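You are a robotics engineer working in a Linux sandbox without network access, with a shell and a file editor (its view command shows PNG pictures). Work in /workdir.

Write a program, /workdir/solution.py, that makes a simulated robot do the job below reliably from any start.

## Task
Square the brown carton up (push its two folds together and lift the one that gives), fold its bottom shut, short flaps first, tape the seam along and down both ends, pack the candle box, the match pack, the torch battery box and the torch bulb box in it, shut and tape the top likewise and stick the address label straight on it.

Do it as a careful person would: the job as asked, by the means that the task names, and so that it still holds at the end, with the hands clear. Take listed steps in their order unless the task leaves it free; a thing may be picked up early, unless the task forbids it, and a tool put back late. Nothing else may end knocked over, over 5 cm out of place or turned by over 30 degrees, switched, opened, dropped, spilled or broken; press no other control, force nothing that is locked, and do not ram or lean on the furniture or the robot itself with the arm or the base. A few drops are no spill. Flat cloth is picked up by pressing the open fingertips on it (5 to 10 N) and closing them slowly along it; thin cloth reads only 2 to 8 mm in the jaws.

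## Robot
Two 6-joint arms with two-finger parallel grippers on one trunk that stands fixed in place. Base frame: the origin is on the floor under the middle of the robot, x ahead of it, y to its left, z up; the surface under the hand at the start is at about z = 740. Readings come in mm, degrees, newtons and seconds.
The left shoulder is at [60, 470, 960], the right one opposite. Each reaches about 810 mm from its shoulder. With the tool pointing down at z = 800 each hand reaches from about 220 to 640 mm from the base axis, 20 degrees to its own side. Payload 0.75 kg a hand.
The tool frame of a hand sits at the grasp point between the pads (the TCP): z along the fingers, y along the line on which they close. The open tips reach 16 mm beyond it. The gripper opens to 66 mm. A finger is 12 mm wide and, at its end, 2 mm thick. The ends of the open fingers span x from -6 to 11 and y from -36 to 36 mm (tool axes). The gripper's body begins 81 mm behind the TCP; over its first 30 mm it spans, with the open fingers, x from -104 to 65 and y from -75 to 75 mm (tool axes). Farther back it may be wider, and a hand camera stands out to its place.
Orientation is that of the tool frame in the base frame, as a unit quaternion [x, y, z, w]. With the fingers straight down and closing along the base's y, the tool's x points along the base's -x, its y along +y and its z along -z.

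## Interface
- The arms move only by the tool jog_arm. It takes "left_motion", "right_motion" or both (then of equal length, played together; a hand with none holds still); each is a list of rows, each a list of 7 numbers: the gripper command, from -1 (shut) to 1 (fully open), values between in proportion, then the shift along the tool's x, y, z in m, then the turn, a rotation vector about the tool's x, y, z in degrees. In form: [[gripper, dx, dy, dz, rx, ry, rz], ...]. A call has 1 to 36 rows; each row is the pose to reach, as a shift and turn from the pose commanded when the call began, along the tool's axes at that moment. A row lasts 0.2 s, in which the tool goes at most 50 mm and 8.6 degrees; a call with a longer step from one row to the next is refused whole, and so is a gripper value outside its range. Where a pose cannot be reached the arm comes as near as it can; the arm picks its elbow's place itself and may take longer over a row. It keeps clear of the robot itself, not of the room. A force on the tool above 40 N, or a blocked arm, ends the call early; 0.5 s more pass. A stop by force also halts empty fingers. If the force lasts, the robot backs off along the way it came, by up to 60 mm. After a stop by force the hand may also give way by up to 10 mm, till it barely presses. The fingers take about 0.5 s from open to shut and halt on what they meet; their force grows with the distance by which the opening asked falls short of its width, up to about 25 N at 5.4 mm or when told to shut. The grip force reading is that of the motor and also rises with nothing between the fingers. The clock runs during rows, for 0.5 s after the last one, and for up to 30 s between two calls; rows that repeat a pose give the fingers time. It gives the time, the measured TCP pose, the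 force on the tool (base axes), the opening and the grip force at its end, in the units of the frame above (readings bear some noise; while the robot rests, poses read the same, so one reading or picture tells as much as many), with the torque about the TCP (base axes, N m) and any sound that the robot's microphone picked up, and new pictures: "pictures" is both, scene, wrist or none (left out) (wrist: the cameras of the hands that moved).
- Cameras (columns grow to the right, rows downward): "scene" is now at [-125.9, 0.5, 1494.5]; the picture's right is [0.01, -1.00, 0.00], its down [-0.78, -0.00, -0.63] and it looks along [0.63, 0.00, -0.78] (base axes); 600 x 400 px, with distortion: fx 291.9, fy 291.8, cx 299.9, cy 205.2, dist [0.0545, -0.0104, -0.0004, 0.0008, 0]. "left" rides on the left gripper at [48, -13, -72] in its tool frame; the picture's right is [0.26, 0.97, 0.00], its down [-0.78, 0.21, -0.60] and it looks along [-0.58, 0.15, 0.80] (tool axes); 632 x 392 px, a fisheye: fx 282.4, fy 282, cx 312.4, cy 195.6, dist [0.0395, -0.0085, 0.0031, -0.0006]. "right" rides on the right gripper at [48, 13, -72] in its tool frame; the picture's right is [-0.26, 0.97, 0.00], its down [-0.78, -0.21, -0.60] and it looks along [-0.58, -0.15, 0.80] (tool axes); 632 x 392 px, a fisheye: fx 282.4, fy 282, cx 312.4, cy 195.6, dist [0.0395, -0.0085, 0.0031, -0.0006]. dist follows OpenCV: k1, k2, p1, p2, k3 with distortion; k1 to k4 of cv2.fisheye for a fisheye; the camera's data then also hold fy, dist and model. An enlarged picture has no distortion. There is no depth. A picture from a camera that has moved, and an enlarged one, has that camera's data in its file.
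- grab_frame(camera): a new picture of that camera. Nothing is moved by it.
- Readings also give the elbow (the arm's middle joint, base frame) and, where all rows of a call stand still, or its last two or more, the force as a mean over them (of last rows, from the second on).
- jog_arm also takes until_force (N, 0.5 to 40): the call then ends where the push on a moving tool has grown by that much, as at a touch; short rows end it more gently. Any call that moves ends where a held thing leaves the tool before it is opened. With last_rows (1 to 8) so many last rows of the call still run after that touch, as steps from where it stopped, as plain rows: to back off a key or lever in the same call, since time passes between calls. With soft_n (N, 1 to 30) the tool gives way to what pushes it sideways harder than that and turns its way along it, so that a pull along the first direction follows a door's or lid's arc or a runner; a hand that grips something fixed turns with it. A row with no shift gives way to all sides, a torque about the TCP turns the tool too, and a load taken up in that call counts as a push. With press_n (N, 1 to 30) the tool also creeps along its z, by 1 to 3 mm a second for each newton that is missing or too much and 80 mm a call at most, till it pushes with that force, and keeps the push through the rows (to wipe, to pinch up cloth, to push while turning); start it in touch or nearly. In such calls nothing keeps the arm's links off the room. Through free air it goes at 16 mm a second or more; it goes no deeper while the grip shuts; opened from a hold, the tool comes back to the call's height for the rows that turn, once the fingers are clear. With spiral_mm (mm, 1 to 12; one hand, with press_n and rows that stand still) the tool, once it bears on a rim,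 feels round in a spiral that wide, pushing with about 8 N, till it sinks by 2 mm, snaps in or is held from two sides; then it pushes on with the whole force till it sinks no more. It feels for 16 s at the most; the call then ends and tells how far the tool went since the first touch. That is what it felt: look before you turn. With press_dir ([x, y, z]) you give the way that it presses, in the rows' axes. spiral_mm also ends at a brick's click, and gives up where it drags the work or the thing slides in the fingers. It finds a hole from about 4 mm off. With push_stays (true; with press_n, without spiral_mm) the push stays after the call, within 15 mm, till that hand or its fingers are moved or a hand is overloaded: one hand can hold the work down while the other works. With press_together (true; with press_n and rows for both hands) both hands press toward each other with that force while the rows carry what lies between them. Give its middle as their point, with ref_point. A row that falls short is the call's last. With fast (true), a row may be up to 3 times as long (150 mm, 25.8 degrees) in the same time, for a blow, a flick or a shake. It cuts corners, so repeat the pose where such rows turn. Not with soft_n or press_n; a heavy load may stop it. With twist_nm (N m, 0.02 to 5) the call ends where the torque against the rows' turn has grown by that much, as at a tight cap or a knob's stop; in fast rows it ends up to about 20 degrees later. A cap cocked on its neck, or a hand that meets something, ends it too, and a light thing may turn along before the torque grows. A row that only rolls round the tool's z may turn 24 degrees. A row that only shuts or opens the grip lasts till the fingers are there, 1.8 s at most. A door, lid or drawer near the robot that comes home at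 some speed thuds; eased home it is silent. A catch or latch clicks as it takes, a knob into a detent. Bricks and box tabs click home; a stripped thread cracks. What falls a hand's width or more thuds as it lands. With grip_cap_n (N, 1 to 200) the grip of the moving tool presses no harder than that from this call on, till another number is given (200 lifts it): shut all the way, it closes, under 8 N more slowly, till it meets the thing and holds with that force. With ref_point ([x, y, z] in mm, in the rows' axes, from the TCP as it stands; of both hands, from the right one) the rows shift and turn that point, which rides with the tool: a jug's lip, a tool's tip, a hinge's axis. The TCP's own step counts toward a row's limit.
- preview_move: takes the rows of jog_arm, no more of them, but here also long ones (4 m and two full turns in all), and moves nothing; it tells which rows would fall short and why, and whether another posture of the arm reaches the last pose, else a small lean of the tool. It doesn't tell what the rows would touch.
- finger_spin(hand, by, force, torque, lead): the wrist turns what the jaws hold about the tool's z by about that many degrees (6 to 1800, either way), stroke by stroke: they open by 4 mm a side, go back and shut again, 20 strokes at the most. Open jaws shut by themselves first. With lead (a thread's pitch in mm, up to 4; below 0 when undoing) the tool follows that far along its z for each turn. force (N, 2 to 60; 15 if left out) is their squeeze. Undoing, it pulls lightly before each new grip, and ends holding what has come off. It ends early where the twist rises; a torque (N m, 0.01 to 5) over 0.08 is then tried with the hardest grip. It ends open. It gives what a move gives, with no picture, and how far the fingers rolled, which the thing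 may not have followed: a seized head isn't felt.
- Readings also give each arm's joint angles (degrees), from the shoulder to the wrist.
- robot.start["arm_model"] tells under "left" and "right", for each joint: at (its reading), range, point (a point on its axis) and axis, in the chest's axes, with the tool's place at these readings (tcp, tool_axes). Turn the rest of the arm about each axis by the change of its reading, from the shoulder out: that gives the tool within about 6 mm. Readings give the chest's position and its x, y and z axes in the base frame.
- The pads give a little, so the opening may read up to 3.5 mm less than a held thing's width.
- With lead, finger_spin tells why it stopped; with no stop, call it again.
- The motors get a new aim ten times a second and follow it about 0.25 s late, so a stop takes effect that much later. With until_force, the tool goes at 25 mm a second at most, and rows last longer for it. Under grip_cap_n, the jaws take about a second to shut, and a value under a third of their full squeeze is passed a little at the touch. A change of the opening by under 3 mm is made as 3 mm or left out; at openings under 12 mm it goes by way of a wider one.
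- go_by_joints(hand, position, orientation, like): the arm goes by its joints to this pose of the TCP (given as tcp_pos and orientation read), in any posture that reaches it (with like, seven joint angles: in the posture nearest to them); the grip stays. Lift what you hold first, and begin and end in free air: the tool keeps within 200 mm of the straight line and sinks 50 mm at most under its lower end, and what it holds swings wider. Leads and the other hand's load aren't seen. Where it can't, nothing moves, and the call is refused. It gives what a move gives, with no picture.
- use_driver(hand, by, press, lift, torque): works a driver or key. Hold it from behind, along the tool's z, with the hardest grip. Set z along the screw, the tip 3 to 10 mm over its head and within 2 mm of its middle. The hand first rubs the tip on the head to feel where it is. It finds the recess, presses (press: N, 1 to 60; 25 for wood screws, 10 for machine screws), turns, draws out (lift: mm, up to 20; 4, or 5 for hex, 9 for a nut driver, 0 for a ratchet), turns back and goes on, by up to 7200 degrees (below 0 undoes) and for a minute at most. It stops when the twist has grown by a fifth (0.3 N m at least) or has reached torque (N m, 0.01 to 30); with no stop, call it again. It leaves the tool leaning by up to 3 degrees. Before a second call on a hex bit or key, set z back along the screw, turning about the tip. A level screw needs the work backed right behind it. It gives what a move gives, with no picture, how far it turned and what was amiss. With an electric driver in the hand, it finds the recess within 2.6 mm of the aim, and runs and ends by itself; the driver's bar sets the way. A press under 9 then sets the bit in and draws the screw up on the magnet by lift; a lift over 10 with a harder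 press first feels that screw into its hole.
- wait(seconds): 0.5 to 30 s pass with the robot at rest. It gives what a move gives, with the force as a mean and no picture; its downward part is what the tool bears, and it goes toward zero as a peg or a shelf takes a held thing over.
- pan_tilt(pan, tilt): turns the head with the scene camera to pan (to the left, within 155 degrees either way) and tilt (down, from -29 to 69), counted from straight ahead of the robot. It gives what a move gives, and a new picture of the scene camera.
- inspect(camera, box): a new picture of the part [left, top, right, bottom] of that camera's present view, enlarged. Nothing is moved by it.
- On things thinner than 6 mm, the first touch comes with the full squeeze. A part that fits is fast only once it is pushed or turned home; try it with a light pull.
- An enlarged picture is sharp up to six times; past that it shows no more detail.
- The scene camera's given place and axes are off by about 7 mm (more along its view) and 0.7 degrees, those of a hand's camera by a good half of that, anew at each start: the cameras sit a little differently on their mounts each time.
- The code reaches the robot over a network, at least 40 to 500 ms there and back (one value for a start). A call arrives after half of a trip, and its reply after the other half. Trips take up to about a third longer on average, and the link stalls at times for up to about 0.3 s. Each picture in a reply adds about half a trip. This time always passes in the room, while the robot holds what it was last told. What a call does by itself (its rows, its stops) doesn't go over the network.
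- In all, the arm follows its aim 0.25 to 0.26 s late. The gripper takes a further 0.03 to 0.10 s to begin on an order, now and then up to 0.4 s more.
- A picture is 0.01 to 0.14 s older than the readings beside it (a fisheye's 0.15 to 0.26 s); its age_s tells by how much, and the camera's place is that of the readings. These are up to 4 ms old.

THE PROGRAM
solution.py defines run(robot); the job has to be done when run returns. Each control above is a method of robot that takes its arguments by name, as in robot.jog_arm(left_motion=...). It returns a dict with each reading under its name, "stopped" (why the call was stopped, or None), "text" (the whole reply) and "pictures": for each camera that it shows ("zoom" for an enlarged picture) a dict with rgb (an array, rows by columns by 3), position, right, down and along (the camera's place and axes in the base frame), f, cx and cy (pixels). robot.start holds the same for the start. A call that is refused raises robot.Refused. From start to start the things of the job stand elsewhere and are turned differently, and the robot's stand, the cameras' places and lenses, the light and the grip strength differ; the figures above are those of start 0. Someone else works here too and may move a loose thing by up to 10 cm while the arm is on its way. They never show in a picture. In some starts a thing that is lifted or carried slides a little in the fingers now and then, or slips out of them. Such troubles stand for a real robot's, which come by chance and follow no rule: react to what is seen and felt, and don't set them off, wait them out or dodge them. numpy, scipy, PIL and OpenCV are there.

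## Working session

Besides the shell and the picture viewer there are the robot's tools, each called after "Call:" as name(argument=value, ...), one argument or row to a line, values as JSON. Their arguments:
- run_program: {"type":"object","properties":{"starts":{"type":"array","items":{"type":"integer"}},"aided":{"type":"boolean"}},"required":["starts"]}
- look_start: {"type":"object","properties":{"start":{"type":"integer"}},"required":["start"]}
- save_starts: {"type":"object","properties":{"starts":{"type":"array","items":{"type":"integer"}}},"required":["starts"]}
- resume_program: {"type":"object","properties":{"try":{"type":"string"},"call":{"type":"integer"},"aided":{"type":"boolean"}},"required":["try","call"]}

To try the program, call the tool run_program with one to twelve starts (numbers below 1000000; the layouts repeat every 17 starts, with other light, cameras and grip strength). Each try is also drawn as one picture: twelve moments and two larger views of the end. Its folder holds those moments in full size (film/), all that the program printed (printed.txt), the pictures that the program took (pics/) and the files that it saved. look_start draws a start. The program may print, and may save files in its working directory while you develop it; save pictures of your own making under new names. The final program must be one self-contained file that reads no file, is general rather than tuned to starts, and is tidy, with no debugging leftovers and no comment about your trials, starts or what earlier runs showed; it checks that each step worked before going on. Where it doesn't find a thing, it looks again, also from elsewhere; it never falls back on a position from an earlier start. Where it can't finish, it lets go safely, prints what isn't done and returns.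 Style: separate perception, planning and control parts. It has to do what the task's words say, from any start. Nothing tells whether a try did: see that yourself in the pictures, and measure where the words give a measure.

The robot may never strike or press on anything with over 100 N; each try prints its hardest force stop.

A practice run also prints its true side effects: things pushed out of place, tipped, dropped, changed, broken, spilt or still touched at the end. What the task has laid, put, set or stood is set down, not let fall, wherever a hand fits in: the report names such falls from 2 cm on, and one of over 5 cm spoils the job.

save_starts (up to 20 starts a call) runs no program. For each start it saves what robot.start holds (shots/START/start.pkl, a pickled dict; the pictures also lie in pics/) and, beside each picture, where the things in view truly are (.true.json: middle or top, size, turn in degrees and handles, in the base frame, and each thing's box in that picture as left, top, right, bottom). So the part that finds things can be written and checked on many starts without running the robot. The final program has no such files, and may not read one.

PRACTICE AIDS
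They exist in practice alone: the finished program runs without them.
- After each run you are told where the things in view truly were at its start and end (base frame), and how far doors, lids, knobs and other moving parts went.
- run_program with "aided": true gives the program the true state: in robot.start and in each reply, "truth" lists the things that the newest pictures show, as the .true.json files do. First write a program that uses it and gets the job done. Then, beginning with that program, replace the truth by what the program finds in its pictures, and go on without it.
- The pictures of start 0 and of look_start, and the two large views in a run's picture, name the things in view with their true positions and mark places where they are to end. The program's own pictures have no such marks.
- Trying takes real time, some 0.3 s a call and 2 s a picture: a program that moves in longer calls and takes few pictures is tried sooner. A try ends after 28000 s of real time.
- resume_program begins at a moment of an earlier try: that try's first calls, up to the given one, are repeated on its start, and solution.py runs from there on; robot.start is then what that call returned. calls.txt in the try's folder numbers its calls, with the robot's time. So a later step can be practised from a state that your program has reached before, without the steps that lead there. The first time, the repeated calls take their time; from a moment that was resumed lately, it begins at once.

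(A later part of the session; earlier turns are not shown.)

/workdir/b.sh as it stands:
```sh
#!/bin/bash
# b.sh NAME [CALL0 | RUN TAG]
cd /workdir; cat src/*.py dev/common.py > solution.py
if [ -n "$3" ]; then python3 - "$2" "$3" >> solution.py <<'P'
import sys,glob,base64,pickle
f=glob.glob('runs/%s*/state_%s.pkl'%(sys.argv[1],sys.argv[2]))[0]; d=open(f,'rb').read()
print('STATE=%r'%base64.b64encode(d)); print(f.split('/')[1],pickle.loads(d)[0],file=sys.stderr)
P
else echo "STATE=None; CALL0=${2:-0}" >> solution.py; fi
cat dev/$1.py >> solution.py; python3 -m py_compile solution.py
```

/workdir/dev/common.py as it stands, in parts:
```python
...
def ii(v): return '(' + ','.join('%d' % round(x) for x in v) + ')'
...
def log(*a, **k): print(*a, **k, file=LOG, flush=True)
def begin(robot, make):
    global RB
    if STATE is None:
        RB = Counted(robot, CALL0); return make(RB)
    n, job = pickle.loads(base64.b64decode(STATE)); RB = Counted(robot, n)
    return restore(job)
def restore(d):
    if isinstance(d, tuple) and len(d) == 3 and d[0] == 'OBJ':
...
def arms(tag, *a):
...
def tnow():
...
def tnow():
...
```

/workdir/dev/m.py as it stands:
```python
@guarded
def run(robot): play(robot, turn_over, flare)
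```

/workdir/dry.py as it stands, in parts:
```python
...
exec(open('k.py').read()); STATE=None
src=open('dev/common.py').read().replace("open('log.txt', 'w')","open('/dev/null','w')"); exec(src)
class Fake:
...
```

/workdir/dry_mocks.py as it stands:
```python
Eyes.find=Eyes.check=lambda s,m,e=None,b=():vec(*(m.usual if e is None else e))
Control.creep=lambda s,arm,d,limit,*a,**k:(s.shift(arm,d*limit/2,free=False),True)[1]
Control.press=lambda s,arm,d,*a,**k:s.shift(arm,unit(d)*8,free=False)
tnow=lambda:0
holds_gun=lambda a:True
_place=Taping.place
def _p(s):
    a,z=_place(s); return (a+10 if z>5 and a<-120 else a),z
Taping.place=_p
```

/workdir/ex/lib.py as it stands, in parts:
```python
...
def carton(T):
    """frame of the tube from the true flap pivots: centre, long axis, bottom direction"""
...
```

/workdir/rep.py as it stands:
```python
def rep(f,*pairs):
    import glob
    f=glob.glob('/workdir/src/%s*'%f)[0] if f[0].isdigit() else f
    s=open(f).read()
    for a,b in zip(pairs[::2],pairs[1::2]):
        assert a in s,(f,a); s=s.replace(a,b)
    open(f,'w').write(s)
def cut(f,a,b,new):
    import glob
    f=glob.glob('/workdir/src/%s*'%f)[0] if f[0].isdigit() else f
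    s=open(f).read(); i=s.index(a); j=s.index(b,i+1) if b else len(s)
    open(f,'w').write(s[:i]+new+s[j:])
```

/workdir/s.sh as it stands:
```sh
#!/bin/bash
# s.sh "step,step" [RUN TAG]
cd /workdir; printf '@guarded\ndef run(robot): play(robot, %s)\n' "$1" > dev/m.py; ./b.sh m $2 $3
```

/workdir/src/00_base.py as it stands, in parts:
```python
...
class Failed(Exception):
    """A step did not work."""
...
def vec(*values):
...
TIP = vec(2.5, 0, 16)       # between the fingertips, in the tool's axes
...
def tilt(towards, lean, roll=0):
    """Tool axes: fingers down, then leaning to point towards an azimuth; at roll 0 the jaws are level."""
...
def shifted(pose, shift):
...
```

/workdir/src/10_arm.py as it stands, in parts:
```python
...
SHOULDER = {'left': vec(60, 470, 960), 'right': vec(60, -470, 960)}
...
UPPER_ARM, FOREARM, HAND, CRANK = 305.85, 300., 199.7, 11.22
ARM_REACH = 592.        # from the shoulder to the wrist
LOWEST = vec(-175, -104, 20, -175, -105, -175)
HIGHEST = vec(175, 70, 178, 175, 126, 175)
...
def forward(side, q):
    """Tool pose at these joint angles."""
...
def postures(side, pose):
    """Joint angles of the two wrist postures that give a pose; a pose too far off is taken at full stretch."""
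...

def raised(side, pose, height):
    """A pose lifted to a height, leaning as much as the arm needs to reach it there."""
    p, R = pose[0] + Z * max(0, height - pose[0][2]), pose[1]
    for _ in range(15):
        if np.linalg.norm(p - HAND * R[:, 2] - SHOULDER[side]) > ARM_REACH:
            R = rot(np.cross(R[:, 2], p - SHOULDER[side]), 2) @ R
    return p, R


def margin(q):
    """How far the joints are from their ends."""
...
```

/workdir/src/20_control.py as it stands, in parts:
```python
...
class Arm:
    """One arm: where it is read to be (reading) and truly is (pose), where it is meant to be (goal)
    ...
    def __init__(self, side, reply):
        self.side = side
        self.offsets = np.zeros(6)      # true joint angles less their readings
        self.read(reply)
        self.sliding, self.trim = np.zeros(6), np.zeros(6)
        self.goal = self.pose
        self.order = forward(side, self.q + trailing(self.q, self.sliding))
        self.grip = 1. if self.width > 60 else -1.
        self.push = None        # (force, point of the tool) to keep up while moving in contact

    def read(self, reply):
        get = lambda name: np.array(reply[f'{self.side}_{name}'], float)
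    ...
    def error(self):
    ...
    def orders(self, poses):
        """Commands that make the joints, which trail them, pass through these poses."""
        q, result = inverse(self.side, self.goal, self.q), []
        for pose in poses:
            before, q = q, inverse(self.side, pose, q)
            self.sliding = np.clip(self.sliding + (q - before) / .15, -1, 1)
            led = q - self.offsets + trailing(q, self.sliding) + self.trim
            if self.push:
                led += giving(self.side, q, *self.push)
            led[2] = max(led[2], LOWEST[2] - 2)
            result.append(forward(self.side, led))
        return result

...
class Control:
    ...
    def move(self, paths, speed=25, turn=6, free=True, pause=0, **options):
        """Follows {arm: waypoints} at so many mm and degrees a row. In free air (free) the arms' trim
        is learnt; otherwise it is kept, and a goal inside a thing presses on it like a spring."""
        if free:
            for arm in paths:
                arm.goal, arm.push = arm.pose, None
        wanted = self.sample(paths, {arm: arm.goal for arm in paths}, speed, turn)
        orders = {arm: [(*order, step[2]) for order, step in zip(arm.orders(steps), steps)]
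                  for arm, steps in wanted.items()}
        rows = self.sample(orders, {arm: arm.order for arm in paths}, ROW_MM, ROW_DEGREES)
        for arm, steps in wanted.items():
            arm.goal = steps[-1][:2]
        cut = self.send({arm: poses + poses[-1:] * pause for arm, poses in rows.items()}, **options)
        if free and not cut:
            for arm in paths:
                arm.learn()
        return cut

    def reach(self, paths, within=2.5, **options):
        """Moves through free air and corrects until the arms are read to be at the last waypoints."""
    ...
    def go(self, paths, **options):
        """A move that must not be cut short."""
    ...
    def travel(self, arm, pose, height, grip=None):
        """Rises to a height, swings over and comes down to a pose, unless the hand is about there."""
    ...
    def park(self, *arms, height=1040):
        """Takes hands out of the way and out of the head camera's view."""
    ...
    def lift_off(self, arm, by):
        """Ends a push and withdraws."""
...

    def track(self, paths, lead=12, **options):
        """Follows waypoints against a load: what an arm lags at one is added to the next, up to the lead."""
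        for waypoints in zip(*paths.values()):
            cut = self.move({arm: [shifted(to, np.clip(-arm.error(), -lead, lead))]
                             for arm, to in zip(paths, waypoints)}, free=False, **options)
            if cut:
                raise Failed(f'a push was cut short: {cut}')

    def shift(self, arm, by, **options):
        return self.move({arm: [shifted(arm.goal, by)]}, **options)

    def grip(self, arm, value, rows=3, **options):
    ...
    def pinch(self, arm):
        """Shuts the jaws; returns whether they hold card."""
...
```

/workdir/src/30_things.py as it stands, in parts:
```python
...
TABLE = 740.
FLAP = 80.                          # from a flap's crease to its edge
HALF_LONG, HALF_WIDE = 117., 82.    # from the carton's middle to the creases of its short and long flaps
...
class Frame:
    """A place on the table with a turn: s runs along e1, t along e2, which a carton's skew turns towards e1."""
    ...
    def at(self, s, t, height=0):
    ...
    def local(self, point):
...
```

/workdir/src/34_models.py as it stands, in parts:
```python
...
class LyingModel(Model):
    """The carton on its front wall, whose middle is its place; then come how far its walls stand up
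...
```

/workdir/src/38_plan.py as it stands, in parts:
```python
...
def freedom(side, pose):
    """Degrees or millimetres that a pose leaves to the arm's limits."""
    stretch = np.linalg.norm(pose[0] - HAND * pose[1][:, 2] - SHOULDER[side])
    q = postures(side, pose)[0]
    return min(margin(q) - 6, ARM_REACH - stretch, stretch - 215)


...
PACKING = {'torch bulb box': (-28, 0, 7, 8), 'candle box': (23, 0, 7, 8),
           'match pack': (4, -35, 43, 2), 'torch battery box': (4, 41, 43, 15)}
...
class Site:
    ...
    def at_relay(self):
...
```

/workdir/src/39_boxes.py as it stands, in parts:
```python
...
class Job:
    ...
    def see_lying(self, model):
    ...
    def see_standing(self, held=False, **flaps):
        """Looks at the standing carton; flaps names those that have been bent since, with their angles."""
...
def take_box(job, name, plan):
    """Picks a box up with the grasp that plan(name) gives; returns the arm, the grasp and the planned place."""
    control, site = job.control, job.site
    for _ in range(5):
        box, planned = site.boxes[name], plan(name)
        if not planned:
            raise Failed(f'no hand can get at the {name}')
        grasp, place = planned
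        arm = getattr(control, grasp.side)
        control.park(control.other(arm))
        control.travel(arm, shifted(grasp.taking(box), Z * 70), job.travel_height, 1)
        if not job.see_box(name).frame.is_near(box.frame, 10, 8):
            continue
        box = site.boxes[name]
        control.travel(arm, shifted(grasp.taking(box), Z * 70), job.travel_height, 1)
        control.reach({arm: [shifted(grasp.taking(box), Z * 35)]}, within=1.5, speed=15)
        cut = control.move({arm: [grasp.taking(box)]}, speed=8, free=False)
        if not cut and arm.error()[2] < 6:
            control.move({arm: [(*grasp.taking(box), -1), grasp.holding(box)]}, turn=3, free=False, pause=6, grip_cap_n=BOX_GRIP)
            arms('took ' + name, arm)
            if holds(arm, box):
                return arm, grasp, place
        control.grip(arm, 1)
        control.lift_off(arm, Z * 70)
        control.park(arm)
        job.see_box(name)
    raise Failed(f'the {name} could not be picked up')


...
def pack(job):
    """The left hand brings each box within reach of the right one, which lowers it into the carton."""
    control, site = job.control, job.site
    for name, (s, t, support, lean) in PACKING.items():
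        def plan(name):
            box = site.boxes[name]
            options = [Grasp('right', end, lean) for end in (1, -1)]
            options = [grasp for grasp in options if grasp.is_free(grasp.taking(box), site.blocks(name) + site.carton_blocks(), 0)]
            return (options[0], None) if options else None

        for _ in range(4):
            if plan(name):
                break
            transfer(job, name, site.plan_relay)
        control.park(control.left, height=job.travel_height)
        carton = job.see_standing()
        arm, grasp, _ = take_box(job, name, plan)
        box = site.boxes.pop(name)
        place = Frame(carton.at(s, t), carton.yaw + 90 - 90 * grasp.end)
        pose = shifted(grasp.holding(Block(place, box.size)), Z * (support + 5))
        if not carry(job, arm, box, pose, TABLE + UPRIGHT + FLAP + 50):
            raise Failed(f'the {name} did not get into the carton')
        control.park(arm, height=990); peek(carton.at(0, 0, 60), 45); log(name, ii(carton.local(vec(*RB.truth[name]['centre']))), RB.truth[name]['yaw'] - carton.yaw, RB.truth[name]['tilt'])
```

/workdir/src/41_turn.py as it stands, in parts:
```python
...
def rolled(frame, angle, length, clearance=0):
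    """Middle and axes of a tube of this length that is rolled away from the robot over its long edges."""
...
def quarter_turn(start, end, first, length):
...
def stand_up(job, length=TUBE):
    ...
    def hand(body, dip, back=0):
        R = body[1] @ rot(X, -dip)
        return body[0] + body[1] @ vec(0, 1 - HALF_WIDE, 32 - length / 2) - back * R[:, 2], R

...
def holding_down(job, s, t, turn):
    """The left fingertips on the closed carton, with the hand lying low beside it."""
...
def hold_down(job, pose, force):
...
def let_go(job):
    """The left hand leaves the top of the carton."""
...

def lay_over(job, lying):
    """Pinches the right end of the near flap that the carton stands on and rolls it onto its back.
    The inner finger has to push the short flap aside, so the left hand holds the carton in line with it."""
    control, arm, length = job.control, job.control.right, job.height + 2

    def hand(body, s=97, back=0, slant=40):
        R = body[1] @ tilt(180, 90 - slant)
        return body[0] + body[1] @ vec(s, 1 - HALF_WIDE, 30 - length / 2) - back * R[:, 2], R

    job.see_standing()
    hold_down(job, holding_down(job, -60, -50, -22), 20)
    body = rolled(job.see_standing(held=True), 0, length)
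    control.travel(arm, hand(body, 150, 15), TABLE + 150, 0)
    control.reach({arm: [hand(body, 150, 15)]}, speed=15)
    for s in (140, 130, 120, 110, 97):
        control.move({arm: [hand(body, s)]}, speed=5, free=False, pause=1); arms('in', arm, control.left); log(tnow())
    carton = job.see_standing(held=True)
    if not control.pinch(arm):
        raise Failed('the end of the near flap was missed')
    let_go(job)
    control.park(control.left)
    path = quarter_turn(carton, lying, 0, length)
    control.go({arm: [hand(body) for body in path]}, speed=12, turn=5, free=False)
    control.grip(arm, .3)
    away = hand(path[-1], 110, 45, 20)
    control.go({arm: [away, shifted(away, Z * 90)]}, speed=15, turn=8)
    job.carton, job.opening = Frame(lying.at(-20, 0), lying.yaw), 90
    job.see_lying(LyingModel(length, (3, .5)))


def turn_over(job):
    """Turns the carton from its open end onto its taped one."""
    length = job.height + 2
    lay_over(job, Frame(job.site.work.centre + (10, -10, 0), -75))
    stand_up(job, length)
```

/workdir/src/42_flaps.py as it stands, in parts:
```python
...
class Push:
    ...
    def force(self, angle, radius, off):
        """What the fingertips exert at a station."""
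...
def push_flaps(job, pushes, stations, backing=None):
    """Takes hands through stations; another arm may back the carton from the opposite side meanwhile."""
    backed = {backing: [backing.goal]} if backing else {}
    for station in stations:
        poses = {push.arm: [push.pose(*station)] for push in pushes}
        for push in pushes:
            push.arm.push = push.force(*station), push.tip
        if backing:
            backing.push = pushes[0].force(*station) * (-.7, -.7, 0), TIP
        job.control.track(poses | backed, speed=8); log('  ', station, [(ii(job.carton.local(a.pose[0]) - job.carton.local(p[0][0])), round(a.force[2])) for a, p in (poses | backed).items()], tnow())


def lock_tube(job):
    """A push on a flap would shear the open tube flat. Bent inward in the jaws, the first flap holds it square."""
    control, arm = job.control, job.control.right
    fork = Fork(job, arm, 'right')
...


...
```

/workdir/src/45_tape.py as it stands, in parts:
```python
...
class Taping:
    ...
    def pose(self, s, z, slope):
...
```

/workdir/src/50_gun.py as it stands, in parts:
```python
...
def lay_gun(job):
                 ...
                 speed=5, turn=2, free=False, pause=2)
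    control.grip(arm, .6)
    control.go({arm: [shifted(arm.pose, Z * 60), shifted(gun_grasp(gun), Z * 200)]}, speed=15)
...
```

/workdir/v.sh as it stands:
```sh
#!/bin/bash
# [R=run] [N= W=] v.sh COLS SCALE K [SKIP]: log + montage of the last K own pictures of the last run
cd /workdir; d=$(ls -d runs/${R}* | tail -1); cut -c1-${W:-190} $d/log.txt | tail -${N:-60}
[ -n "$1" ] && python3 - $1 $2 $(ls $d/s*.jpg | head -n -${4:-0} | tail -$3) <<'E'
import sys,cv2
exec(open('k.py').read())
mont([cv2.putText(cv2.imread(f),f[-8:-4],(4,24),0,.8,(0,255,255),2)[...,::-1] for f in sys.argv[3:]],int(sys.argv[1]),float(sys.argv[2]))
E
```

```bash
cd /workdir && N=90 ./v.sh 3 0.7 9
```

```text
   #377 see carton (369,-184,-41,2,88,88,90,90) q0.94 0.01 | bbf=90; btf=1; bw=92; carton (313,-244,871) y-40 t90; fbf=90; lbf=91; lw=88; gun (448,-636,769) y-8 t0; rbf=95
#383 hold l p(284,-173,938) e(0,0,0) F(-1,0,18) w0.0
   #384 see carton (368,-184,-40,2,88,88,90,90) q0.93 0.01 | bbf=90; bw=92; carton (312,-246,871) y-40 t90; fbf=90; ftf=2; lbf=91; lw=88; rbf=95; rw=88
#389 in r p(423,-337,769) e(1,0,-1) F(11,0,-7) w32.9 | l p(282,-174,938) e(-1,-2,0) F(-2,3,22) w0.0
bbf=90 carton (311,-247,871) y-40 t90 fbf=90 ftf=3 lbf=91 lw=88 rbf=95
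#391 in r p(416,-332,769) e(1,-1,-1) F(12,0,-7) w32.9 | l p(282,-174,938) e(-1,-2,0) F(-2,3,23) w0.0
bbf=90 carton (311,-247,871) y-40 t90 fbf=90 ftf=3 lbf=91 lw=88 rbf=95
#393 in r p(412,-330,771) e(5,-6,1) F(14,-2,-7) w32.9 | l p(282,-174,938) e(-1,-2,0) F(-2,3,25) w0.0
bbf=90 carton (311,-247,871) y-40 t90 fbf=90 ftf=3 lbf=91 lw=88 rbf=95 rtf=2
#395 in r p(410,-331,771) e(11,-13,1) F(15,-6,-6) w32.9 | l p(282,-174,938) e(-1,-2,0) F(-2,4,24) w0.0
bbf=90 carton (311,-247,871) y-40 t90 fbf=90 ftf=3 lbf=91 lw=88 rbf=95 rtf=2
#397 in r p(409,-330,771) e(20,-21,1) F(22,-9,-7) w33.1 | l p(282,-174,938) e(-2,-2,0) F(-2,5,24) w0.0
bbf=90 carton (310,-247,871) y-40 t90 fbf=90 ftf=3 lbf=91 lw=88 rbf=95 rtf=2
   #399 see carton (367,-186,-41,3,88,88,90,90) q0.97 0.01 | bbf=90; bw=92; carton (310,-247,871) y-40 t90; fbf=90; ftf=3; lbf=91; lw=88; rbf=95; rtf=2; rw=88
#400 pinch r p(407,-329,771) e(17,-19,1) F(12,-8,-6) w0.0
nt call last):
  File "solution.py", line 1867, in run
    try: f(robot)
         ~^^^^^^^
  File "solution.py", line 1908, in run
    def run(robot): play(robot, turn_over, flare)
                    ~~~~^^^^^^^^^^^^^^^^^^^^^^^^^
  File "solution.py", line 1902, in play
    for step in steps: step(job); mark(step.__name__, job)
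                       ~~~~^^^^^
  File "solution.py", line 1453, in turn_over
    lay_over(job, Frame(job.site.work.centre + (10, -10, 0), -75))
    ~~~~~~~~^^^^^^^^^^^^^^^^^^^^^^^^^^^^^^^^^^^^^^^^^^^^^^^^^^^^^^
  File "solution.py", line 1438, in lay_over
    raise Failed('the end of the near flap was missed')
<run_path>.Failed: the end of the near flap was missed
```

View /workdir/m.png

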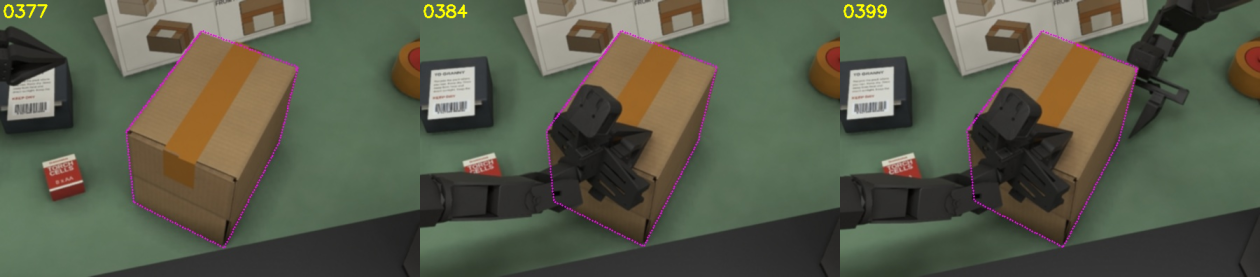

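```bash
cd /workdir
python3 - <<'E'
from rep import *
rep('41','''    for s in (140, 130, 120, 110, 97):
        control.move({arm: [hand(body, s)]}, speed=5, free=False, pause=1); arms('in', arm, control.left); log(tnow())
''','''    control.move({arm: [hand(body, 140), hand(body, 103)]}, speed=5, free=False, pause=1); arms('in', arm, control.left); log(tnow())
    left = control.left
    left.push, held = -18 * Z, TIP
    left.push, held = (-18 * Z, TIP), left.pose
    for sway in (4, 8, 12, 16, 0, -5, -10):
        if arm.error() @ job.carton.e1 < 10:
            break
        control.go({left: [shifted(held, job.carton.e2 * sway)]}, speed=2, free=False, pause=1); arms('sway', arm, control.left); log(tnow())
    control.track({arm: [hand(body)]}, speed=5, pause=1); arms('in', arm, control.left); log(tnow())
''',"    left.push, held = -18 * Z, TIP\n","")
E
./s.sh "turn_over, flare" 087 tape_seam
```

```text
087_start7 376
```

Call:
resume_program(
  try="087_start7",
  call=376,
  aided=true,
)

```text
start 7: the program ran to its end; ended at 841 s after 26 calls; force stops 0; side effects: none; picture: runs/090_start7/film.png
truly, at the start (base frame, mm): brown carton middle [330.0, -265.0, 742.0], turned -90.0 degrees; candle box middle [289.0, 45.0, 758.0], turned -2.0 degrees; brown carton inside top [285.0, -265.0, 823.0], turned -90.0 degrees; match pack middle [525.0, -58.0, 755.0], turned 92.0 degrees; torch battery box middle [397.0, 58.0, 755.0], turned -83.0 degrees; torch bulb box middle [463.0, 220.0, 757.0], turned -5.0 degrees; address label middle [541.0, 89.0, 815.0], turned -95.0 degrees; brown carton left wall middle [330.0, -230.0, 748.0], turned to 2.0 degrees (shut 90.0, open 0.0); brown carton left top flap middle [417.0, -231.0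, 748.0], turned to 0.0 degrees (shut 90.0, open 0.0); brown carton left bottom flap middle [243.0, -230.0, 748.0], turned to 0.0 degrees (shut 90.0, open 0.0); brown carton front top flap middle [421.0, -266.0, 742.0], turned to 0.0 degrees (shut 90.0, open 0.0); brown carton front bottom flap middle [238.0, -265.0, 742.0], turned to 0.0 degrees (shut 90.0, open 0.0); label feeder middle [566.0, 87.0, 777.0], turned -95.0 degrees; brown carton back wall middle [328.0, -425.0, 751.0], turned to 178.0 degrees (shut 90.0, open 0.0); brown carton back top flap middle [420.0, -426.0, 751.0], turned to 0.0 degrees (shut 90.0, open 0.0); brown carton back bottom flap middle [237.0, -425.0, 751.0], turned to 0.0 degrees (shut 90.0, open 0.0)
truly, at the end (base frame, mm): brown carton middle [405.0, -155.0, 905.0], turned -79.0 degrees; candle box middle [299.0, 341.0, 758.0], turned 92.0 degrees; brown carton inside top [449.0, -147.0, 824.0], turned -79.0 degrees; match pack middle [435.0, 321.0, 755.0], turned -81.0 degrees; torch battery box middle [397.0, 58.0, 755.0], turned -83.0 degrees; torch bulb box middle [463.0, 220.0, 757.0], turned -5.0 degrees; address label middle [541.0, 89.0, 815.0], turned -95.0 degrees; brown carton front top flap middle [315.0, -173.0, 906.0], turned to -0.3 degrees (shut 90.0, open 0.0); brown carton right top flap middle [341.0, -285.0, 824.0], turned to 5.9 degrees (shut 90.0, open 0.0); brown carton right wall middle [428.0, -273.0, 824.0], turned to 88.0 degrees (shut 90.0, open 0.0); brown carton front bottom flap middle [455.0, -146.0, 865.0], turned to 90.3 degrees (shut 90.0, open 0.0); brown carton back top flap middle [316.0, -178.0, 743.0], turned to 1.1 degrees (shut 90.0, open 0.0); brown carton back bottom flap middle [456.0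, -151.0, 782.0], turned to 90.4 degrees (shut 90.0, open 0.0); brown carton back wall middle [406.0, -161.0, 742.0], turned to 92.0 degrees (shut 90.0, open 0.0); brown carton left top flap middle [298.0, -60.0, 823.0], turned to -0.0 degrees (shut 90.0, open 0.0); brown carton left bottom flap middle [436.0, -75.0, 825.0], turned to 91.0 degrees (shut 90.0, open 0.0)
truly, parts that move: brown carton left wall turns from 90 (shut) to 0 (open) degrees: 2 at the start, 2 to 88 on the way, 88 at the end; brown carton left top flap turns from 90 (shut) to 0 (open) degrees: 0 at the start, 0 to 0 on the way, -0 at the end; brown carton left bottom flap turns from 90 (shut) to 0 (open) degrees: 0 at the start, 0 to 91.5 on the way, 91 at the end; brown carton front top flap turns from 90 (shut) to 0 (open) degrees: 0 at the start, -0.3 to 3 on the way, -0.3 at the end; brown carton front bottom flap turns from 90 (shut) to 0 (open) degrees: 0 at the start, 0 to 90.4 on the way, 90.3 at the end; brown carton back wall turns from 90 (shut) to 0 (open) degrees: 178 at the start, 92 to 178 on the way, 92 at the end; brown carton back top flap turns from 90 (shut) to 0 (open) degrees: 0 at the start, -0.2 to 1.4 on the way, 1.1 at the end; brown carton back bottom flap turns from 90 (shut) to 0 (open) degrees: 0 at the start, 0 to 90.4 on the way, 90.4 at the end
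```

```bash
cd /workdir && N=90 ./v.sh 3 0.7 9
```

```text
   #377 see carton (369,-184,-41,2,88,88,90,90) q0.94 0.01 | bbf=90; btf=1; bw=92; carton (313,-244,871) y-40 t90; fbf=90; lbf=91; lw=88; gun (448,-636,769) y-8 t0; rbf=95
#383 hold l p(288,-170,938) e(0,0,0) F(1,0,18) w0.0
   #384 see carton (368,-184,-40,2,88,88,90,90) q0.91 0.01 | bbf=90; bw=92; carton (313,-244,871) y-40 t90; fbf=90; ftf=1; lbf=91; lw=88; rbf=95; rw=88
#389 in r p(399,-320,769) e(5,-7,-1) F(14,-2,-7) w32.9 | l p(287,-171,938) e(-1,-1,0) F(-1,2,24) w0.0
bbf=90 carton (312,-245,871) y-40 t90 fbf=90 ftf=2 lbf=91 lw=88 rbf=95 rtf=15
#391 in r p(395,-319,770) e(11,-17,-1) F(18,-9,-10) w32.9 | l p(285,-172,938) e(-3,-2,0) F(-2,2,23) w0.0
bbf=90 carton (309,-246,872) y-40 t90 fbf=90 ftf=3 lbf=91 lw=88 rbf=95 rtf=18
   #393 see carton (366,-185,-41,2,88,88,90,90) q0.97 0.01 | bbf=90; bw=92; carton (309,-246,872) y-40 t90; fbf=90; ftf=3; lbf=91; lw=88; rbf=95; rtf=18; rw=88
#394 pinch r p(394,-318,770) e(10,-17,-1) F(18,-9,-3) w3.2
   #401 see carton (368,-169,-79,92,0) q0.89 0.02 | bbf=90; btf=1; bw=92; carton (405,-155,905) y-79 t180; fbf=90; ftf=0; lbf=91; rbf=94; rtf=5; rw=88
  !#402 None ['right hand out of reach, approached as far as the arm can: row 10 (row 10: joint 5 at its end (1 is at the shoulder); short by 5.0 mm and 7.']
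b); mark(step.__name__, job)
                       ~~~~^^^^^
  File "solution.py", line 1460, in turn_over
    stand_up(job, length)
    ~~~~~~~~^^^^^^^^^^^^^
  File "solution.py", line 1379, in stand_up
    control.travel(arm, hand(body, 16, 70), TABLE + 220, .6)
    ~~~~~~~~~~~~~~^^^^^^^^^^^^^^^^^^^^^^^^^^^^^^^^^^^^^^^^^^
  File "solution.py", line 328, in travel
    return self.go({arm: [up, *[(*step, grip) for step in over], pose[:2]]}, speed=35, turn=8)
           ~~~~~~~^^^^^^^^^^^^^^^^^^^^^^^^^^^^^^^^^^^^^^^^^^^^^^^^^^^^^^^^^^^^^^^^^^^^^^^^^^^^
  File "solution.py", line 320, in go
    raise Failed(f'a move was cut short: {cut}')
<run_path>.Failed: a move was cut short: out of reach
```

View /workdir/m.png

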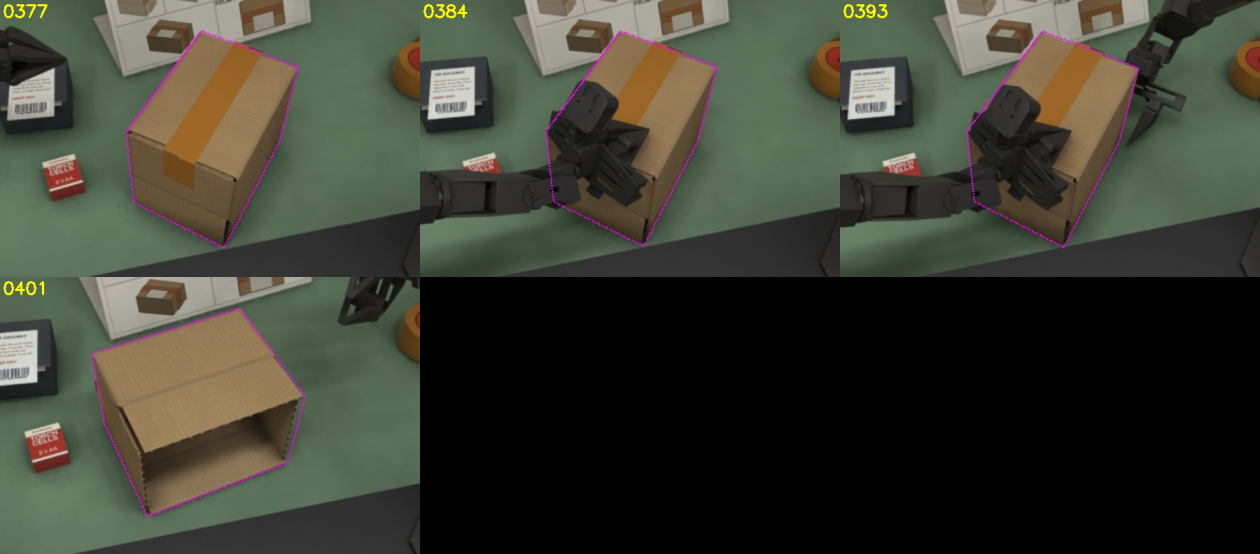

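```bash
cd /workdir && python3 - <<'E'
from rep import *
rep('10',"        if np.linalg.norm(p - HAND * R[:, 2] - SHOULDER[side]) > ARM_REACH:\n","        if stretch(side, (p, R)) > ARM_REACH or postures(side, (p, R))[0][4] > HIGHEST[4] - 8:\n",
"def raised(",'''def stretch(side, pose):
    return np.linalg.norm(pose[0] - HAND * pose[1][:, 2] - SHOULDER[side])


def raised(''')
rep('38','''    stretch = np.linalg.norm(pose[0] - HAND * pose[1][:, 2] - SHOULDER[side])
    q = postures(side, pose)[0]
    return min(margin(q) - 6, ARM_REACH - stretch, stretch - 215)''','''    return min(margin(postures(side, pose)[0]) - 6, ARM_REACH - stretch(side, pose), stretch(side, pose) - 215)''')
rep('20',"""            led[2] = max(led[2], LOWEST[2] - 2)
            result.append(forward(self.side, led))""","""            result.append(forward(self.side, np.clip(led, LOWEST - 2, HIGHEST)))""")
cut('41','def lay_over','def turn_over','''def at_corner(body, length, s=97, back=0, slant=40):
    """The right hand at the right end of the near flap that the carton stands on."""
    R = body[1] @ tilt(180, 90 - slant)
    return body[0] + body[1] @ vec(s, 1 - HALF_WIDE, 30 - length / 2) - back * R[:, 2], R


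def pinch_corner(job, length):
    """The inner finger has to push the short flap aside, so the left hand holds the carton in line with it.
    A long flap that leans inward blocks the short one; swaying the carton on its flaps frees it."""
    control, left, right = job.control, job.control.left, job.control.right
    for _ in range(4):
        job.see_standing()
        hold_down(job, holding_down(job, -60, -50, -22), 20)
        body = rolled(job.see_standing(held=True), 0, length)
        outside = at_corner(body, length, 150, 15)
        control.travel(right, outside, TABLE + 150, 0)
        control.reach({right: [outside]}, speed=15)
        control.move({right: [at_corner(body, length, s) for s in (140, 103)]}, speed=5, free=False, pause=1); arms('in', right, left); log(tnow())
        left.push, held = (-18 * Z, TIP), left.pose
        for sway in (4, 8, 12, 16, 0, -5, -10):
            if right.error() @ job.carton.e1 < 14:
                break
            control.go({left: [shifted(held, job.carton.e2 * sway)]}, speed=2, free=False, pause=1); arms('sway', right, left); log(tnow())
        control.track({right: [at_corner(body, length)]}, speed=5, pause=1); arms('in', right, left); log(tnow())
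        if control.pinch(right):
            job.see_standing(held=True)
            let_go(job)
            return control.park(left)
        control.grip(right, 0)
        control.go({right: [outside]})
        control.lift_off(left, Z * 50)
    raise Failed('the end of the near flap was missed')


def lay_over(job, lying, length):
    """Rolls the carton from its open end onto its back."""
    control, arm = job.control, job.control.right
    pinch_corner(job, length)
    path = quarter_turn(job.carton, lying, 0, length)
    control.go({arm: [at_corner(body, length) for body in path]}, speed=12, turn=5, free=False)
    control.grip(arm, .3)
    away = at_corner(path[-1], length, 110, 45, 20)
    control.go({arm: [away, shifted(away, Z * 60)]}, speed=15, turn=8)
    job.carton, job.opening = Frame(lying.at(-20, 0), lying.yaw), 90
    job.see_lying(LyingModel(length, (3, .5)))


''')
rep('41',"lay_over(job, Frame(job.site.work.centre + (10, -10, 0), -75))","lay_over(job, Frame(job.site.work.centre + (10, -10, 0), -75), length)")
E
grep -n "range" start0/*.json 2>/dev/null | head; python3 - <<'E'
import pickle
s=pickle.load(open('/workdir/shots/0/start.pkl','rb'))
print([j['range'] for j in s['arm_model']['right']['joints']] if 'joints' in s['arm_model']['right'] else s['arm_model']['right'])
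E
./s.sh "turn_over, flare" 087 tape_seam
```

```text
{'at': [10.72, -3.52, 0.0, 103.35, -0.05, 80.93, 10.65], 'range': [[-175.0, 175.0], [-104.0, 70.0], [0.0, 0.0], [2.0, 178.0], [-175.0, 175.0], [-105.0, 126.0], [-175.0, 175.0]], 'point': [[60.0, -470.0, -48.1], [60.0, -470.0, 0.0], [60.0, -470.0, 0.0], [100.3, -462.4, 303.1], [293.9, -425.7, 269.0], [390.7, -407.4, 251.9], [389.4, -407.7, 147.1]], 'axis': [[0.0, 0.0, 1.0], [-0.186, 0.9825, 0.0], [0.0, 0.0, 0.0], [-0.186, 0.9825, 0.0], [0.9681, 0.1833, -0.1707], [-0.1862, 0.9825, -0.0009], [-0.0128, -0.0034, -0.9999]], 'slides': [False, False, False, False, False, False, False], 'tcp': [388.2, -408.1, 52.2], 'tool_axes': [[-0.9999, -0.0005, 0.012], [-0.0006, 1.0, -0.0033], [-0.012, -0.0034, -0.9999]]}087_start7 376
```

Call:
resume_program(
  try="087_start7",
  call=376,
  aided=true,
)

```text
start 7: the program ran to its end; ended at 919 s after 64 calls; force stops 0; side effects: none; picture: runs/091_start7/film.png
truly, at the start (base frame, mm): brown carton middle [330.0, -265.0, 742.0], turned -90.0 degrees; candle box middle [289.0, 45.0, 758.0], turned -2.0 degrees; brown carton inside top [285.0, -265.0, 823.0], turned -90.0 degrees; match pack middle [525.0, -58.0, 755.0], turned 92.0 degrees; torch battery box middle [397.0, 58.0, 755.0], turned -83.0 degrees; torch bulb box middle [463.0, 220.0, 757.0], turned -5.0 degrees; address label middle [541.0, 89.0, 815.0], turned -95.0 degrees; brown carton left wall middle [330.0, -230.0, 748.0], turned to 2.0 degrees (shut 90.0, open 0.0); brown carton left top flap middle [417.0, -231.0, 748.0], turned to 0.0 degrees (shut 90.0, open 0.0); brown carton left bottom flap middle [243.0, -230.0, 748.0], turned to 0.0 degrees (shut 90.0, open 0.0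); brown carton front top flap middle [421.0, -266.0, 742.0], turned to 0.0 degrees (shut 90.0, open 0.0); brown carton front bottom flap middle [238.0, -265.0, 742.0], turned to 0.0 degrees (shut 90.0, open 0.0); label feeder middle [566.0, 87.0, 777.0], turned -95.0 degrees; brown carton back wall middle [328.0, -425.0, 751.0], turned to 178.0 degrees (shut 90.0, open 0.0); brown carton back top flap middle [420.0, -426.0, 751.0], turned to 0.0 degrees (shut 90.0, open 0.0); brown carton back bottom flap middle [237.0, -425.0, 751.0], turned to 0.0 degrees (shut 90.0, open 0.0)
truly, at the end (base frame, mm): brown carton middle [412.0, -152.0, 792.0], turned -48.0 degrees; candle box middle [299.0, 341.0, 758.0], turned 92.0 degrees; brown carton inside top [351.0, -206.0, 748.0], turned -48.0 degrees; match pack middle [435.0, 321.0, 755.0], turned -81.0 degrees; torch battery box middle [397.0, 58.0, 755.0], turned -83.0 degrees; torch bulb box middle [463.0, 220.0, 757.0], turned -5.0 degrees; address label middle [541.0, 89.0, 815.0], turned -95.0 degrees; brown carton right top flap middle [428.0, -293.0, 880.0], turned to 5.8 degrees (shut 90.0, open 0.0); brown carton back top flap middle [273.0, -283.0, 873.0], turned to -41.7 degrees (shut 90.0, open 0.0); red tape gun middle [448.0, -636.0, 769.0], turned -8.0 degrees; brown carton right wall middle [430.0, -296.0, 792.0], turned to 87.9 degrees (shut 90.0, open 0.0); brown carton back wall middle [293.0, -265.0, 792.0], turned to 92.1 degrees (shut 90.0, open 0.0); brown carton right bottom flap middle [402.0, -266.0, 748.0], turned to 92.7 degrees (shut 90.0, open 0.0); brown carton back bottom flap middle [324.0, -238.0, 742.0], turned to 90.2 degrees (shut 90.0, open 0.0); brown carton front top flap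 middle [434.0, -132.0, 871.0], turned to -46.8 degrees (shut 90.0, open 0.0); brown carton left top flap middle [275.0, -121.0, 880.0], turned to -0.0 degrees (shut 90.0, open 0.0)
truly, parts that move: brown carton left wall turns from 90 (shut) to 0 (open) degrees: 2 at the start, 2 to 88 on the way, 87.9 at the end; brown carton left top flap turns from 90 (shut) to 0 (open) degrees: 0 at the start, 0 to 0 on the way, -0 at the end; brown carton left bottom flap turns from 90 (shut) to 0 (open) degrees: 0 at the start, 0 to 91.8 on the way, 89.9 at the end; brown carton front top flap turns from 90 (shut) to 0 (open) degrees: 0 at the start, -90 to 3 on the way, -46.8 at the end; brown carton front bottom flap turns from 90 (shut) to 0 (open) degrees: 0 at the start, 0 to 90.4 on the way, 90.2 at the end; brown carton back wall turns from 90 (shut) to 0 (open) degrees: 178 at the start, 92 to 178 on the way, 92.1 at the end; brown carton back top flap turns from 90 (shut) to 0 (open) degrees: 0 at the start, -80.2 to 2.1 on the way, -41.7 at the end; brown carton back bottom flap turns from 90 (shut) to 0 (open) degrees: 0 at the start, 0 to 90.4 on the way, 90.2 at the end
```

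```bash
cd /workdir && N=90 ./v.sh 3 0.7 6
```

```text
   #377 see carton (369,-184,-41,2,88,88,90,90) q0.94 0.01 | bbf=90; btf=1; bw=92; carton (313,-244,871) y-40 t90; fbf=90; lbf=91; lw=88; gun (448,-636,769) y-8 t0; rbf=95
#383 hold l p(285,-170,938) e(0,0,0) F(-1,-3,19) w0.0
   #384 see carton (368,-184,-40,2,88,88,90,90) q0.92 0.01 | bbf=90; bw=92; carton (313,-245,871) y-40 t90; fbf=90; ftf=1; lbf=91; lw=88; rbf=95; rw=88
#389 in r p(400,-320,769) e(6,-7,-1) F(13,-2,-8) w32.9 | l p(284,-171,938) e(-1,-1,0) F(-1,6,24) w0.0
bbf=90 carton (312,-245,871) y-40 t90 fbf=90 ftf=2 lbf=91 lw=88 rbf=95 rtf=15
#391 in r p(395,-319,770) e(11,-17,-2) F(19,-10,-9) w32.9 | l p(282,-172,938) e(-3,-2,0) F(-3,6,24) w0.0
bbf=90 carton (310,-246,872) y-40 t90 fbf=90 ftf=3 lbf=91 lw=88 rbf=95 rtf=18
#393 pinch r p(394,-318,770) e(10,-17,-1) F(17,-8,-3) w3.2
   #394 see carton (365,-186,-41,2,88,88,90,90) q0.96 0.01 | bbf=90; bw=92; carton (308,-246,872) y-41 t90; fbf=90; ftf=3; lbf=91; lw=88; rbf=95; rtf=18; rw=88
   #401 see carton (371,-196,-68,92,0) q0.89 0.02 | bbf=90; btf=1; bw=92; carton (405,-175,905) y-67 t180; fbf=90; ftf=0; rbf=94; rtf=5; rw=87
   #404 see carton (371,-196,-68,92,0) q0.94 0.01 | btf=1; bw=92; carton (405,-175,905) y-67 t180; fbf=90; ftf=0; lbf=90; lw=87; rtf=5; rw=87
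#408 pinch r p(320,-219,911) e(5,-3,8) F(-6,-7,16) w4.7
#409 stood r p(415,-150,889) e(4,-20,-5) F(-8,-7,6) w2.5
   #412 see carton (350,-206,-47,-2,-4,4,1,-3) q1.00 0.00 | btf=1; bw=92; carton (408,-147,792) y-47 t90; fbf=90; ftf=-1; lw=87; rbf=92; rtf=5; rw=87
== turn_over @412
   #415 see carton (350,-206,-47,-3,-4,4,1,-3) q1.00 0.01 | btf=1; bw=92; carton (408,-147,792) y-47 t90; fbf=90; ftf=-1; lbf=90; lw=87; rtf=5; rw=87
   (0, 58, -7) [('(-1,3,2)', 0), ('(-2,-10,-4)', 2)] bbf=90 btf=-11 carton (411,-147,792) y-47 t90 fbf=90 ftf=-10 lbf=90 lw=87 rtf=5
   (-20, 58, -7) [('(3,-4,-1)', 0), ('(0,15,-11)', -1)] bbf=90 btf=-28 carton (414,-150,792) y-48 t90 fbf=90 ftf=-37 lw=87 rtf=5
   (-40, 58, -7) [('(1,1,2)', 5), ('(-1,0,-5)', 0)] bbf=90 btf=-40 carton (413,-151,792) y-48 t90 fbf=90 ftf=-41 lbf=90 lw=87 rtf=5
   (-55, 58, -7) [('(0,0,0)', 4), ('(-1,-5,-2)', 8)] bbf=90 btf=-56 carton (413,-151,792) y-48 t90 fbf=90 ftf=-52 lbf=90 lw=87 rtf=5
   (-70, 58, -7) [('(0,0,-2)', 8), ('(1,11,-4)', 8)] bbf=90 btf=-72 carton (413,-151,792) y-48 t90 fbf=90 ftf=-78 lw=87 rtf=5
   (-82, 58, -7) [('(0,1,0)', 8), ('(2,14,-9)', 7)] bbf=90 btf=-80 carton (412,-151,792) y-48 t90 fbf=90 ftf=-90 lw=87 rtf=5
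   (-50, 58, -15) [('(1,-1,-1)', -6), ('(-1,-6,-8)', -6)] bbf=90 btf=-44 carton (412,-152,792) y-48 t90 fbf=90 ftf=-46 lbf=90 lw=87 rtf=5
   (-30, 100, -25) [('(0,1,-1)', -6), ('(2,0,-8)', -6)] bbf=90 btf=-41 carton (412,-152,792) y-48 t90 fbf=90 ftf=-46 lw=87 rtf=5
   (-20, 150, -25) [('(-2,-2,-2)', -5), ('(3,2,-6)', -3)] bbf=90 btf=-41 carton (412,-152,792) y-48 t90 fbf=90 ftf=-46 lw=87 rtf=5
   #440 see carton (353,-209,-48,-2,-4,4,-43,-49) q0.97 0.01 | bbf=90; btf=-41; bw=92; carton (412,-152,792) y-48 t90; ftf=-46; gun (448,-636,769) y-8 t0; rbf=92; rtf=5; rw=87
== flare @440
```

View /workdir/m.png

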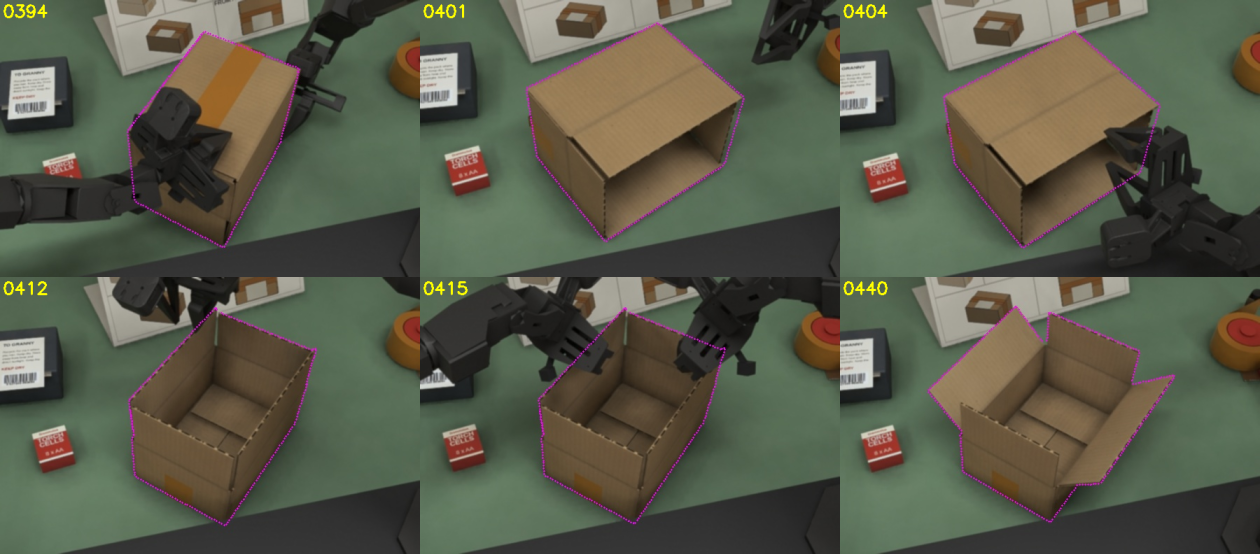

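```bash
cd /workdir
python3 - <<'E'
from rep import *
rep('20','''        self.push = None        # (force, point of the tool) to keep up while moving in contact
''','''        self.push = None        # (force, point of the tool) to keep up while moving in contact
        self.lead = np.zeros(3)     # how far the goal is put ahead to make up for a load
''',
"arm.goal, arm.push = arm.pose, None","arm.goal, arm.push, arm.lead = arm.pose, None, np.zeros(3)")
cut('20','    def track(','    def shift(','''    def track(self, poses, **options):
        """Moves {arm: pose} against a load, leading each arm by what it has lagged so far."""
        for arm in poses:
            arm.lead = np.clip(.4 * arm.lead - .6 * arm.error(), -14, 14)
        self.go({arm: [shifted(pose, arm.lead)] for arm, pose in poses.items()}, free=False, **options)

''')
rep('41',"control.track({right: [at_corner(body, length)]}","control.track({right: at_corner(body, length)}",
"        return body[0] + body[1] @ vec(0, 1 - HALF_WIDE, 32 - length / 2) - back * R[:, 2], R","        return body[0] + body[1] @ vec(0, 1 - HALF_WIDE, FLAP - length / 2) - (48 + back) * R[:, 2], R",
"TABLE + 220, .6)","TABLE + 220, 1)","control.grip(arm, .6)","control.grip(arm, 1)")
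cut('42',"    backed = {backing",'\n\ndef lock_tube','''    backed = {backing: backing.goal} if backing else {}
    for station in stations:
        poses = {push.arm: push.pose(*station) for push in pushes}
        for push in pushes:
            push.arm.push = push.force(*station), push.tip
        if backing:
            backing.push = pushes[0].force(*station) * (-.7, -.7, 0), TIP
        job.control.track(poses | backed, speed=8); log('  ', ii(station), [(ii(job.carton.local(a.pose[0]) - job.carton.local(p[0])), round(a.force[2])) for a, p in (poses | backed).items()], tnow())
''')
rep('39','''    for name, (s, t, support, lean) in PACKING.items():
''','''    for name in sorted(PACKING, key=lambda name: name not in site.at_relay()):
        s, t, support, lean = PACKING[name]

''')
s=open('dev/common.py').read()
s=s.replace("    return restore(job)\n","    Arm.lead = np.zeros(3)\n    return restore(job)\n")
open('dev/common.py','w').write(s)
E
echo "Arm.lead=np.zeros(3)" >> dry_mocks.py
python3 dry.py 091 flare pack,fold_short_flaps,close_long_flaps; ./s.sh "pack, fold_short_flaps, close_long_flaps, tape_seam" 091 flare
```

```text
pack None 100
fold_short_flaps None 135
   close_long_flaps:164>travel:180 {('right', 'inner'): (183, array([  4, -33, 131,  10,  65, -65]))}
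   close_long_flaps:177 {'hands': 45}
   close_long_flaps:178 {'hands': 45}
   close_long_flaps:179><lambda>:3>shift:204 {'hands': 48}
   close_long_flaps:181>park:190>travel:180 {('right', 'inner'): (181, array([  9, -34, 129,  10,  56, -55]))}
close_long_flaps None 168091_start7 440
```

Call:
resume_program(
  try="091_start7",
  call=440,
  aided=true,
)

```text
start 7: the program ran to its end; ended at 977 s after 28 calls; force stops 0; side effects: none; picture: runs/092_start7/film.png
truly, at the start (base frame, mm): brown carton middle [330.0, -265.0, 742.0], turned -90.0 degrees; candle box middle [289.0, 45.0, 758.0], turned -2.0 degrees; brown carton inside top [285.0, -265.0, 823.0], turned -90.0 degrees; match pack middle [525.0, -58.0, 755.0], turned 92.0 degrees; torch battery box middle [397.0, 58.0, 755.0], turned -83.0 degrees; torch bulb box middle [463.0, 220.0, 757.0], turned -5.0 degrees; address label middle [541.0, 89.0, 815.0], turned -95.0 degrees; brown carton left wall middle [330.0, -230.0, 748.0], turned to 2.0 degrees (shut 90.0, open 0.0); brown carton left top flap middle [417.0, -231.0, 748.0], turned to 0.0 degrees (shut 90.0, open 0.0); brown carton left bottom flap middle [243.0, -230.0, 748.0], turned to 0.0 degrees (shut 90.0, open 0.0); brown carton front top flap middle [421.0, -266.0, 742.0], turned to 0.0 degrees (shut 90.0, open 0.0); brown carton front bottom flap middle [238.0, -265.0, 742.0], turned to 0.0 degrees (shut 90.0, open 0.0); label feeder middle [566.0, 87.0, 777.0], turned -95.0 degrees; brown carton back wall middle [328.0, -425.0, 751.0], turned to 178.0 degrees (shut 90.0, open 0.0); brown carton back top flap middle [420.0, -426.0, 751.0], turned to 0.0 degrees (shut 90.0, open 0.0); brown carton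 back bottom flap middle [237.0, -425.0, 751.0], turned to 0.0 degrees (shut 90.0, open 0.0)
truly, at the end (base frame, mm): brown carton middle [412.0, -152.0, 792.0], turned -48.0 degrees; candle box middle [299.0, 341.0, 758.0], turned 92.0 degrees; brown carton inside top [351.0, -206.0, 748.0], turned -48.0 degrees; match pack middle [435.0, 321.0, 755.0], turned -81.0 degrees; torch battery box middle [397.0, 58.0, 755.0], turned -83.0 degrees; torch bulb box middle [270.0, 137.0, 757.0], turned -20.0 degrees; address label middle [541.0, 89.0, 815.0], turned -95.0 degrees; brown carton left top flap middle [275.0, -121.0, 880.0], turned to -0.0 degrees (shut 90.0, open 0.0); brown carton left wall middle [275.0, -121.0, 792.0], turned to 87.9 degrees (shut 90.0, open 0.0); brown carton left bottom flap middle [303.0, -150.0, 746.0], turned to 89.9 degrees (shut 90.0, open 0.0); brown carton front top flap middle [434.0, -132.0, 871.0], turned to -46.8 degrees (shut 90.0, open 0.0); brown carton front bottom flap middle [382.0, -179.0, 742.0], turned to 90.2 degrees (shut 90.0, open 0.0); label feeder middle [566.0, 87.0, 777.0], turned -95.0 degrees; brown carton back bottom flap middle [324.0, -238.0, 742.0], turned to 90.2 degrees (shut 90.0, open 0.0); brown carton back wall middle [293.0, -265.0, 792.0], turned to 92.1 degrees (shut 90.0, open 0.0); brown carton back top flap middle [273.0, -283.0, 873.0], turned to -41.7 degrees (shut 90.0, open 0.0)
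truly, parts that move: brown carton left wall turns from 90 (shut) to 0 (open) degrees: 2 at the start, 2 to 88 on the way, 87.9 at the end; brown carton left top flap turns from 90 (shut) to 0 (open) degrees: 0 at the start, 0 to 0 on the way, -0 at the end; brown carton left bottom flap turns from 90 (shut) to 0 (open) degrees: 0 at the start, 0 to 91.8 on the way, 89.9 at the end; brown carton front top flap turns from 90 (shut) to 0 (open) degrees: 0 at the start, -90 to 3 on the way, -46.8 at the end; brown carton front bottom flap turns from 90 (shut) to 0 (open) degrees: 0 at the start, 0 to 90.4 on the way, 90.2 at the end; brown carton back wall turns from 90 (shut) to 0 (open) degrees: 178 at the start, 92 to 178 on the way, 92.1 at the end; brown carton back top flap turns from 90 (shut) to 0 (open) degrees: 0 at the start, -80.2 to 2.1 on the way, -41.7 at the end; brown carton back bottom flap turns from 90 (shut) to 0 (open) degrees: 0 at the start, 0 to 90.4 on the way, 90.2 at the end
```

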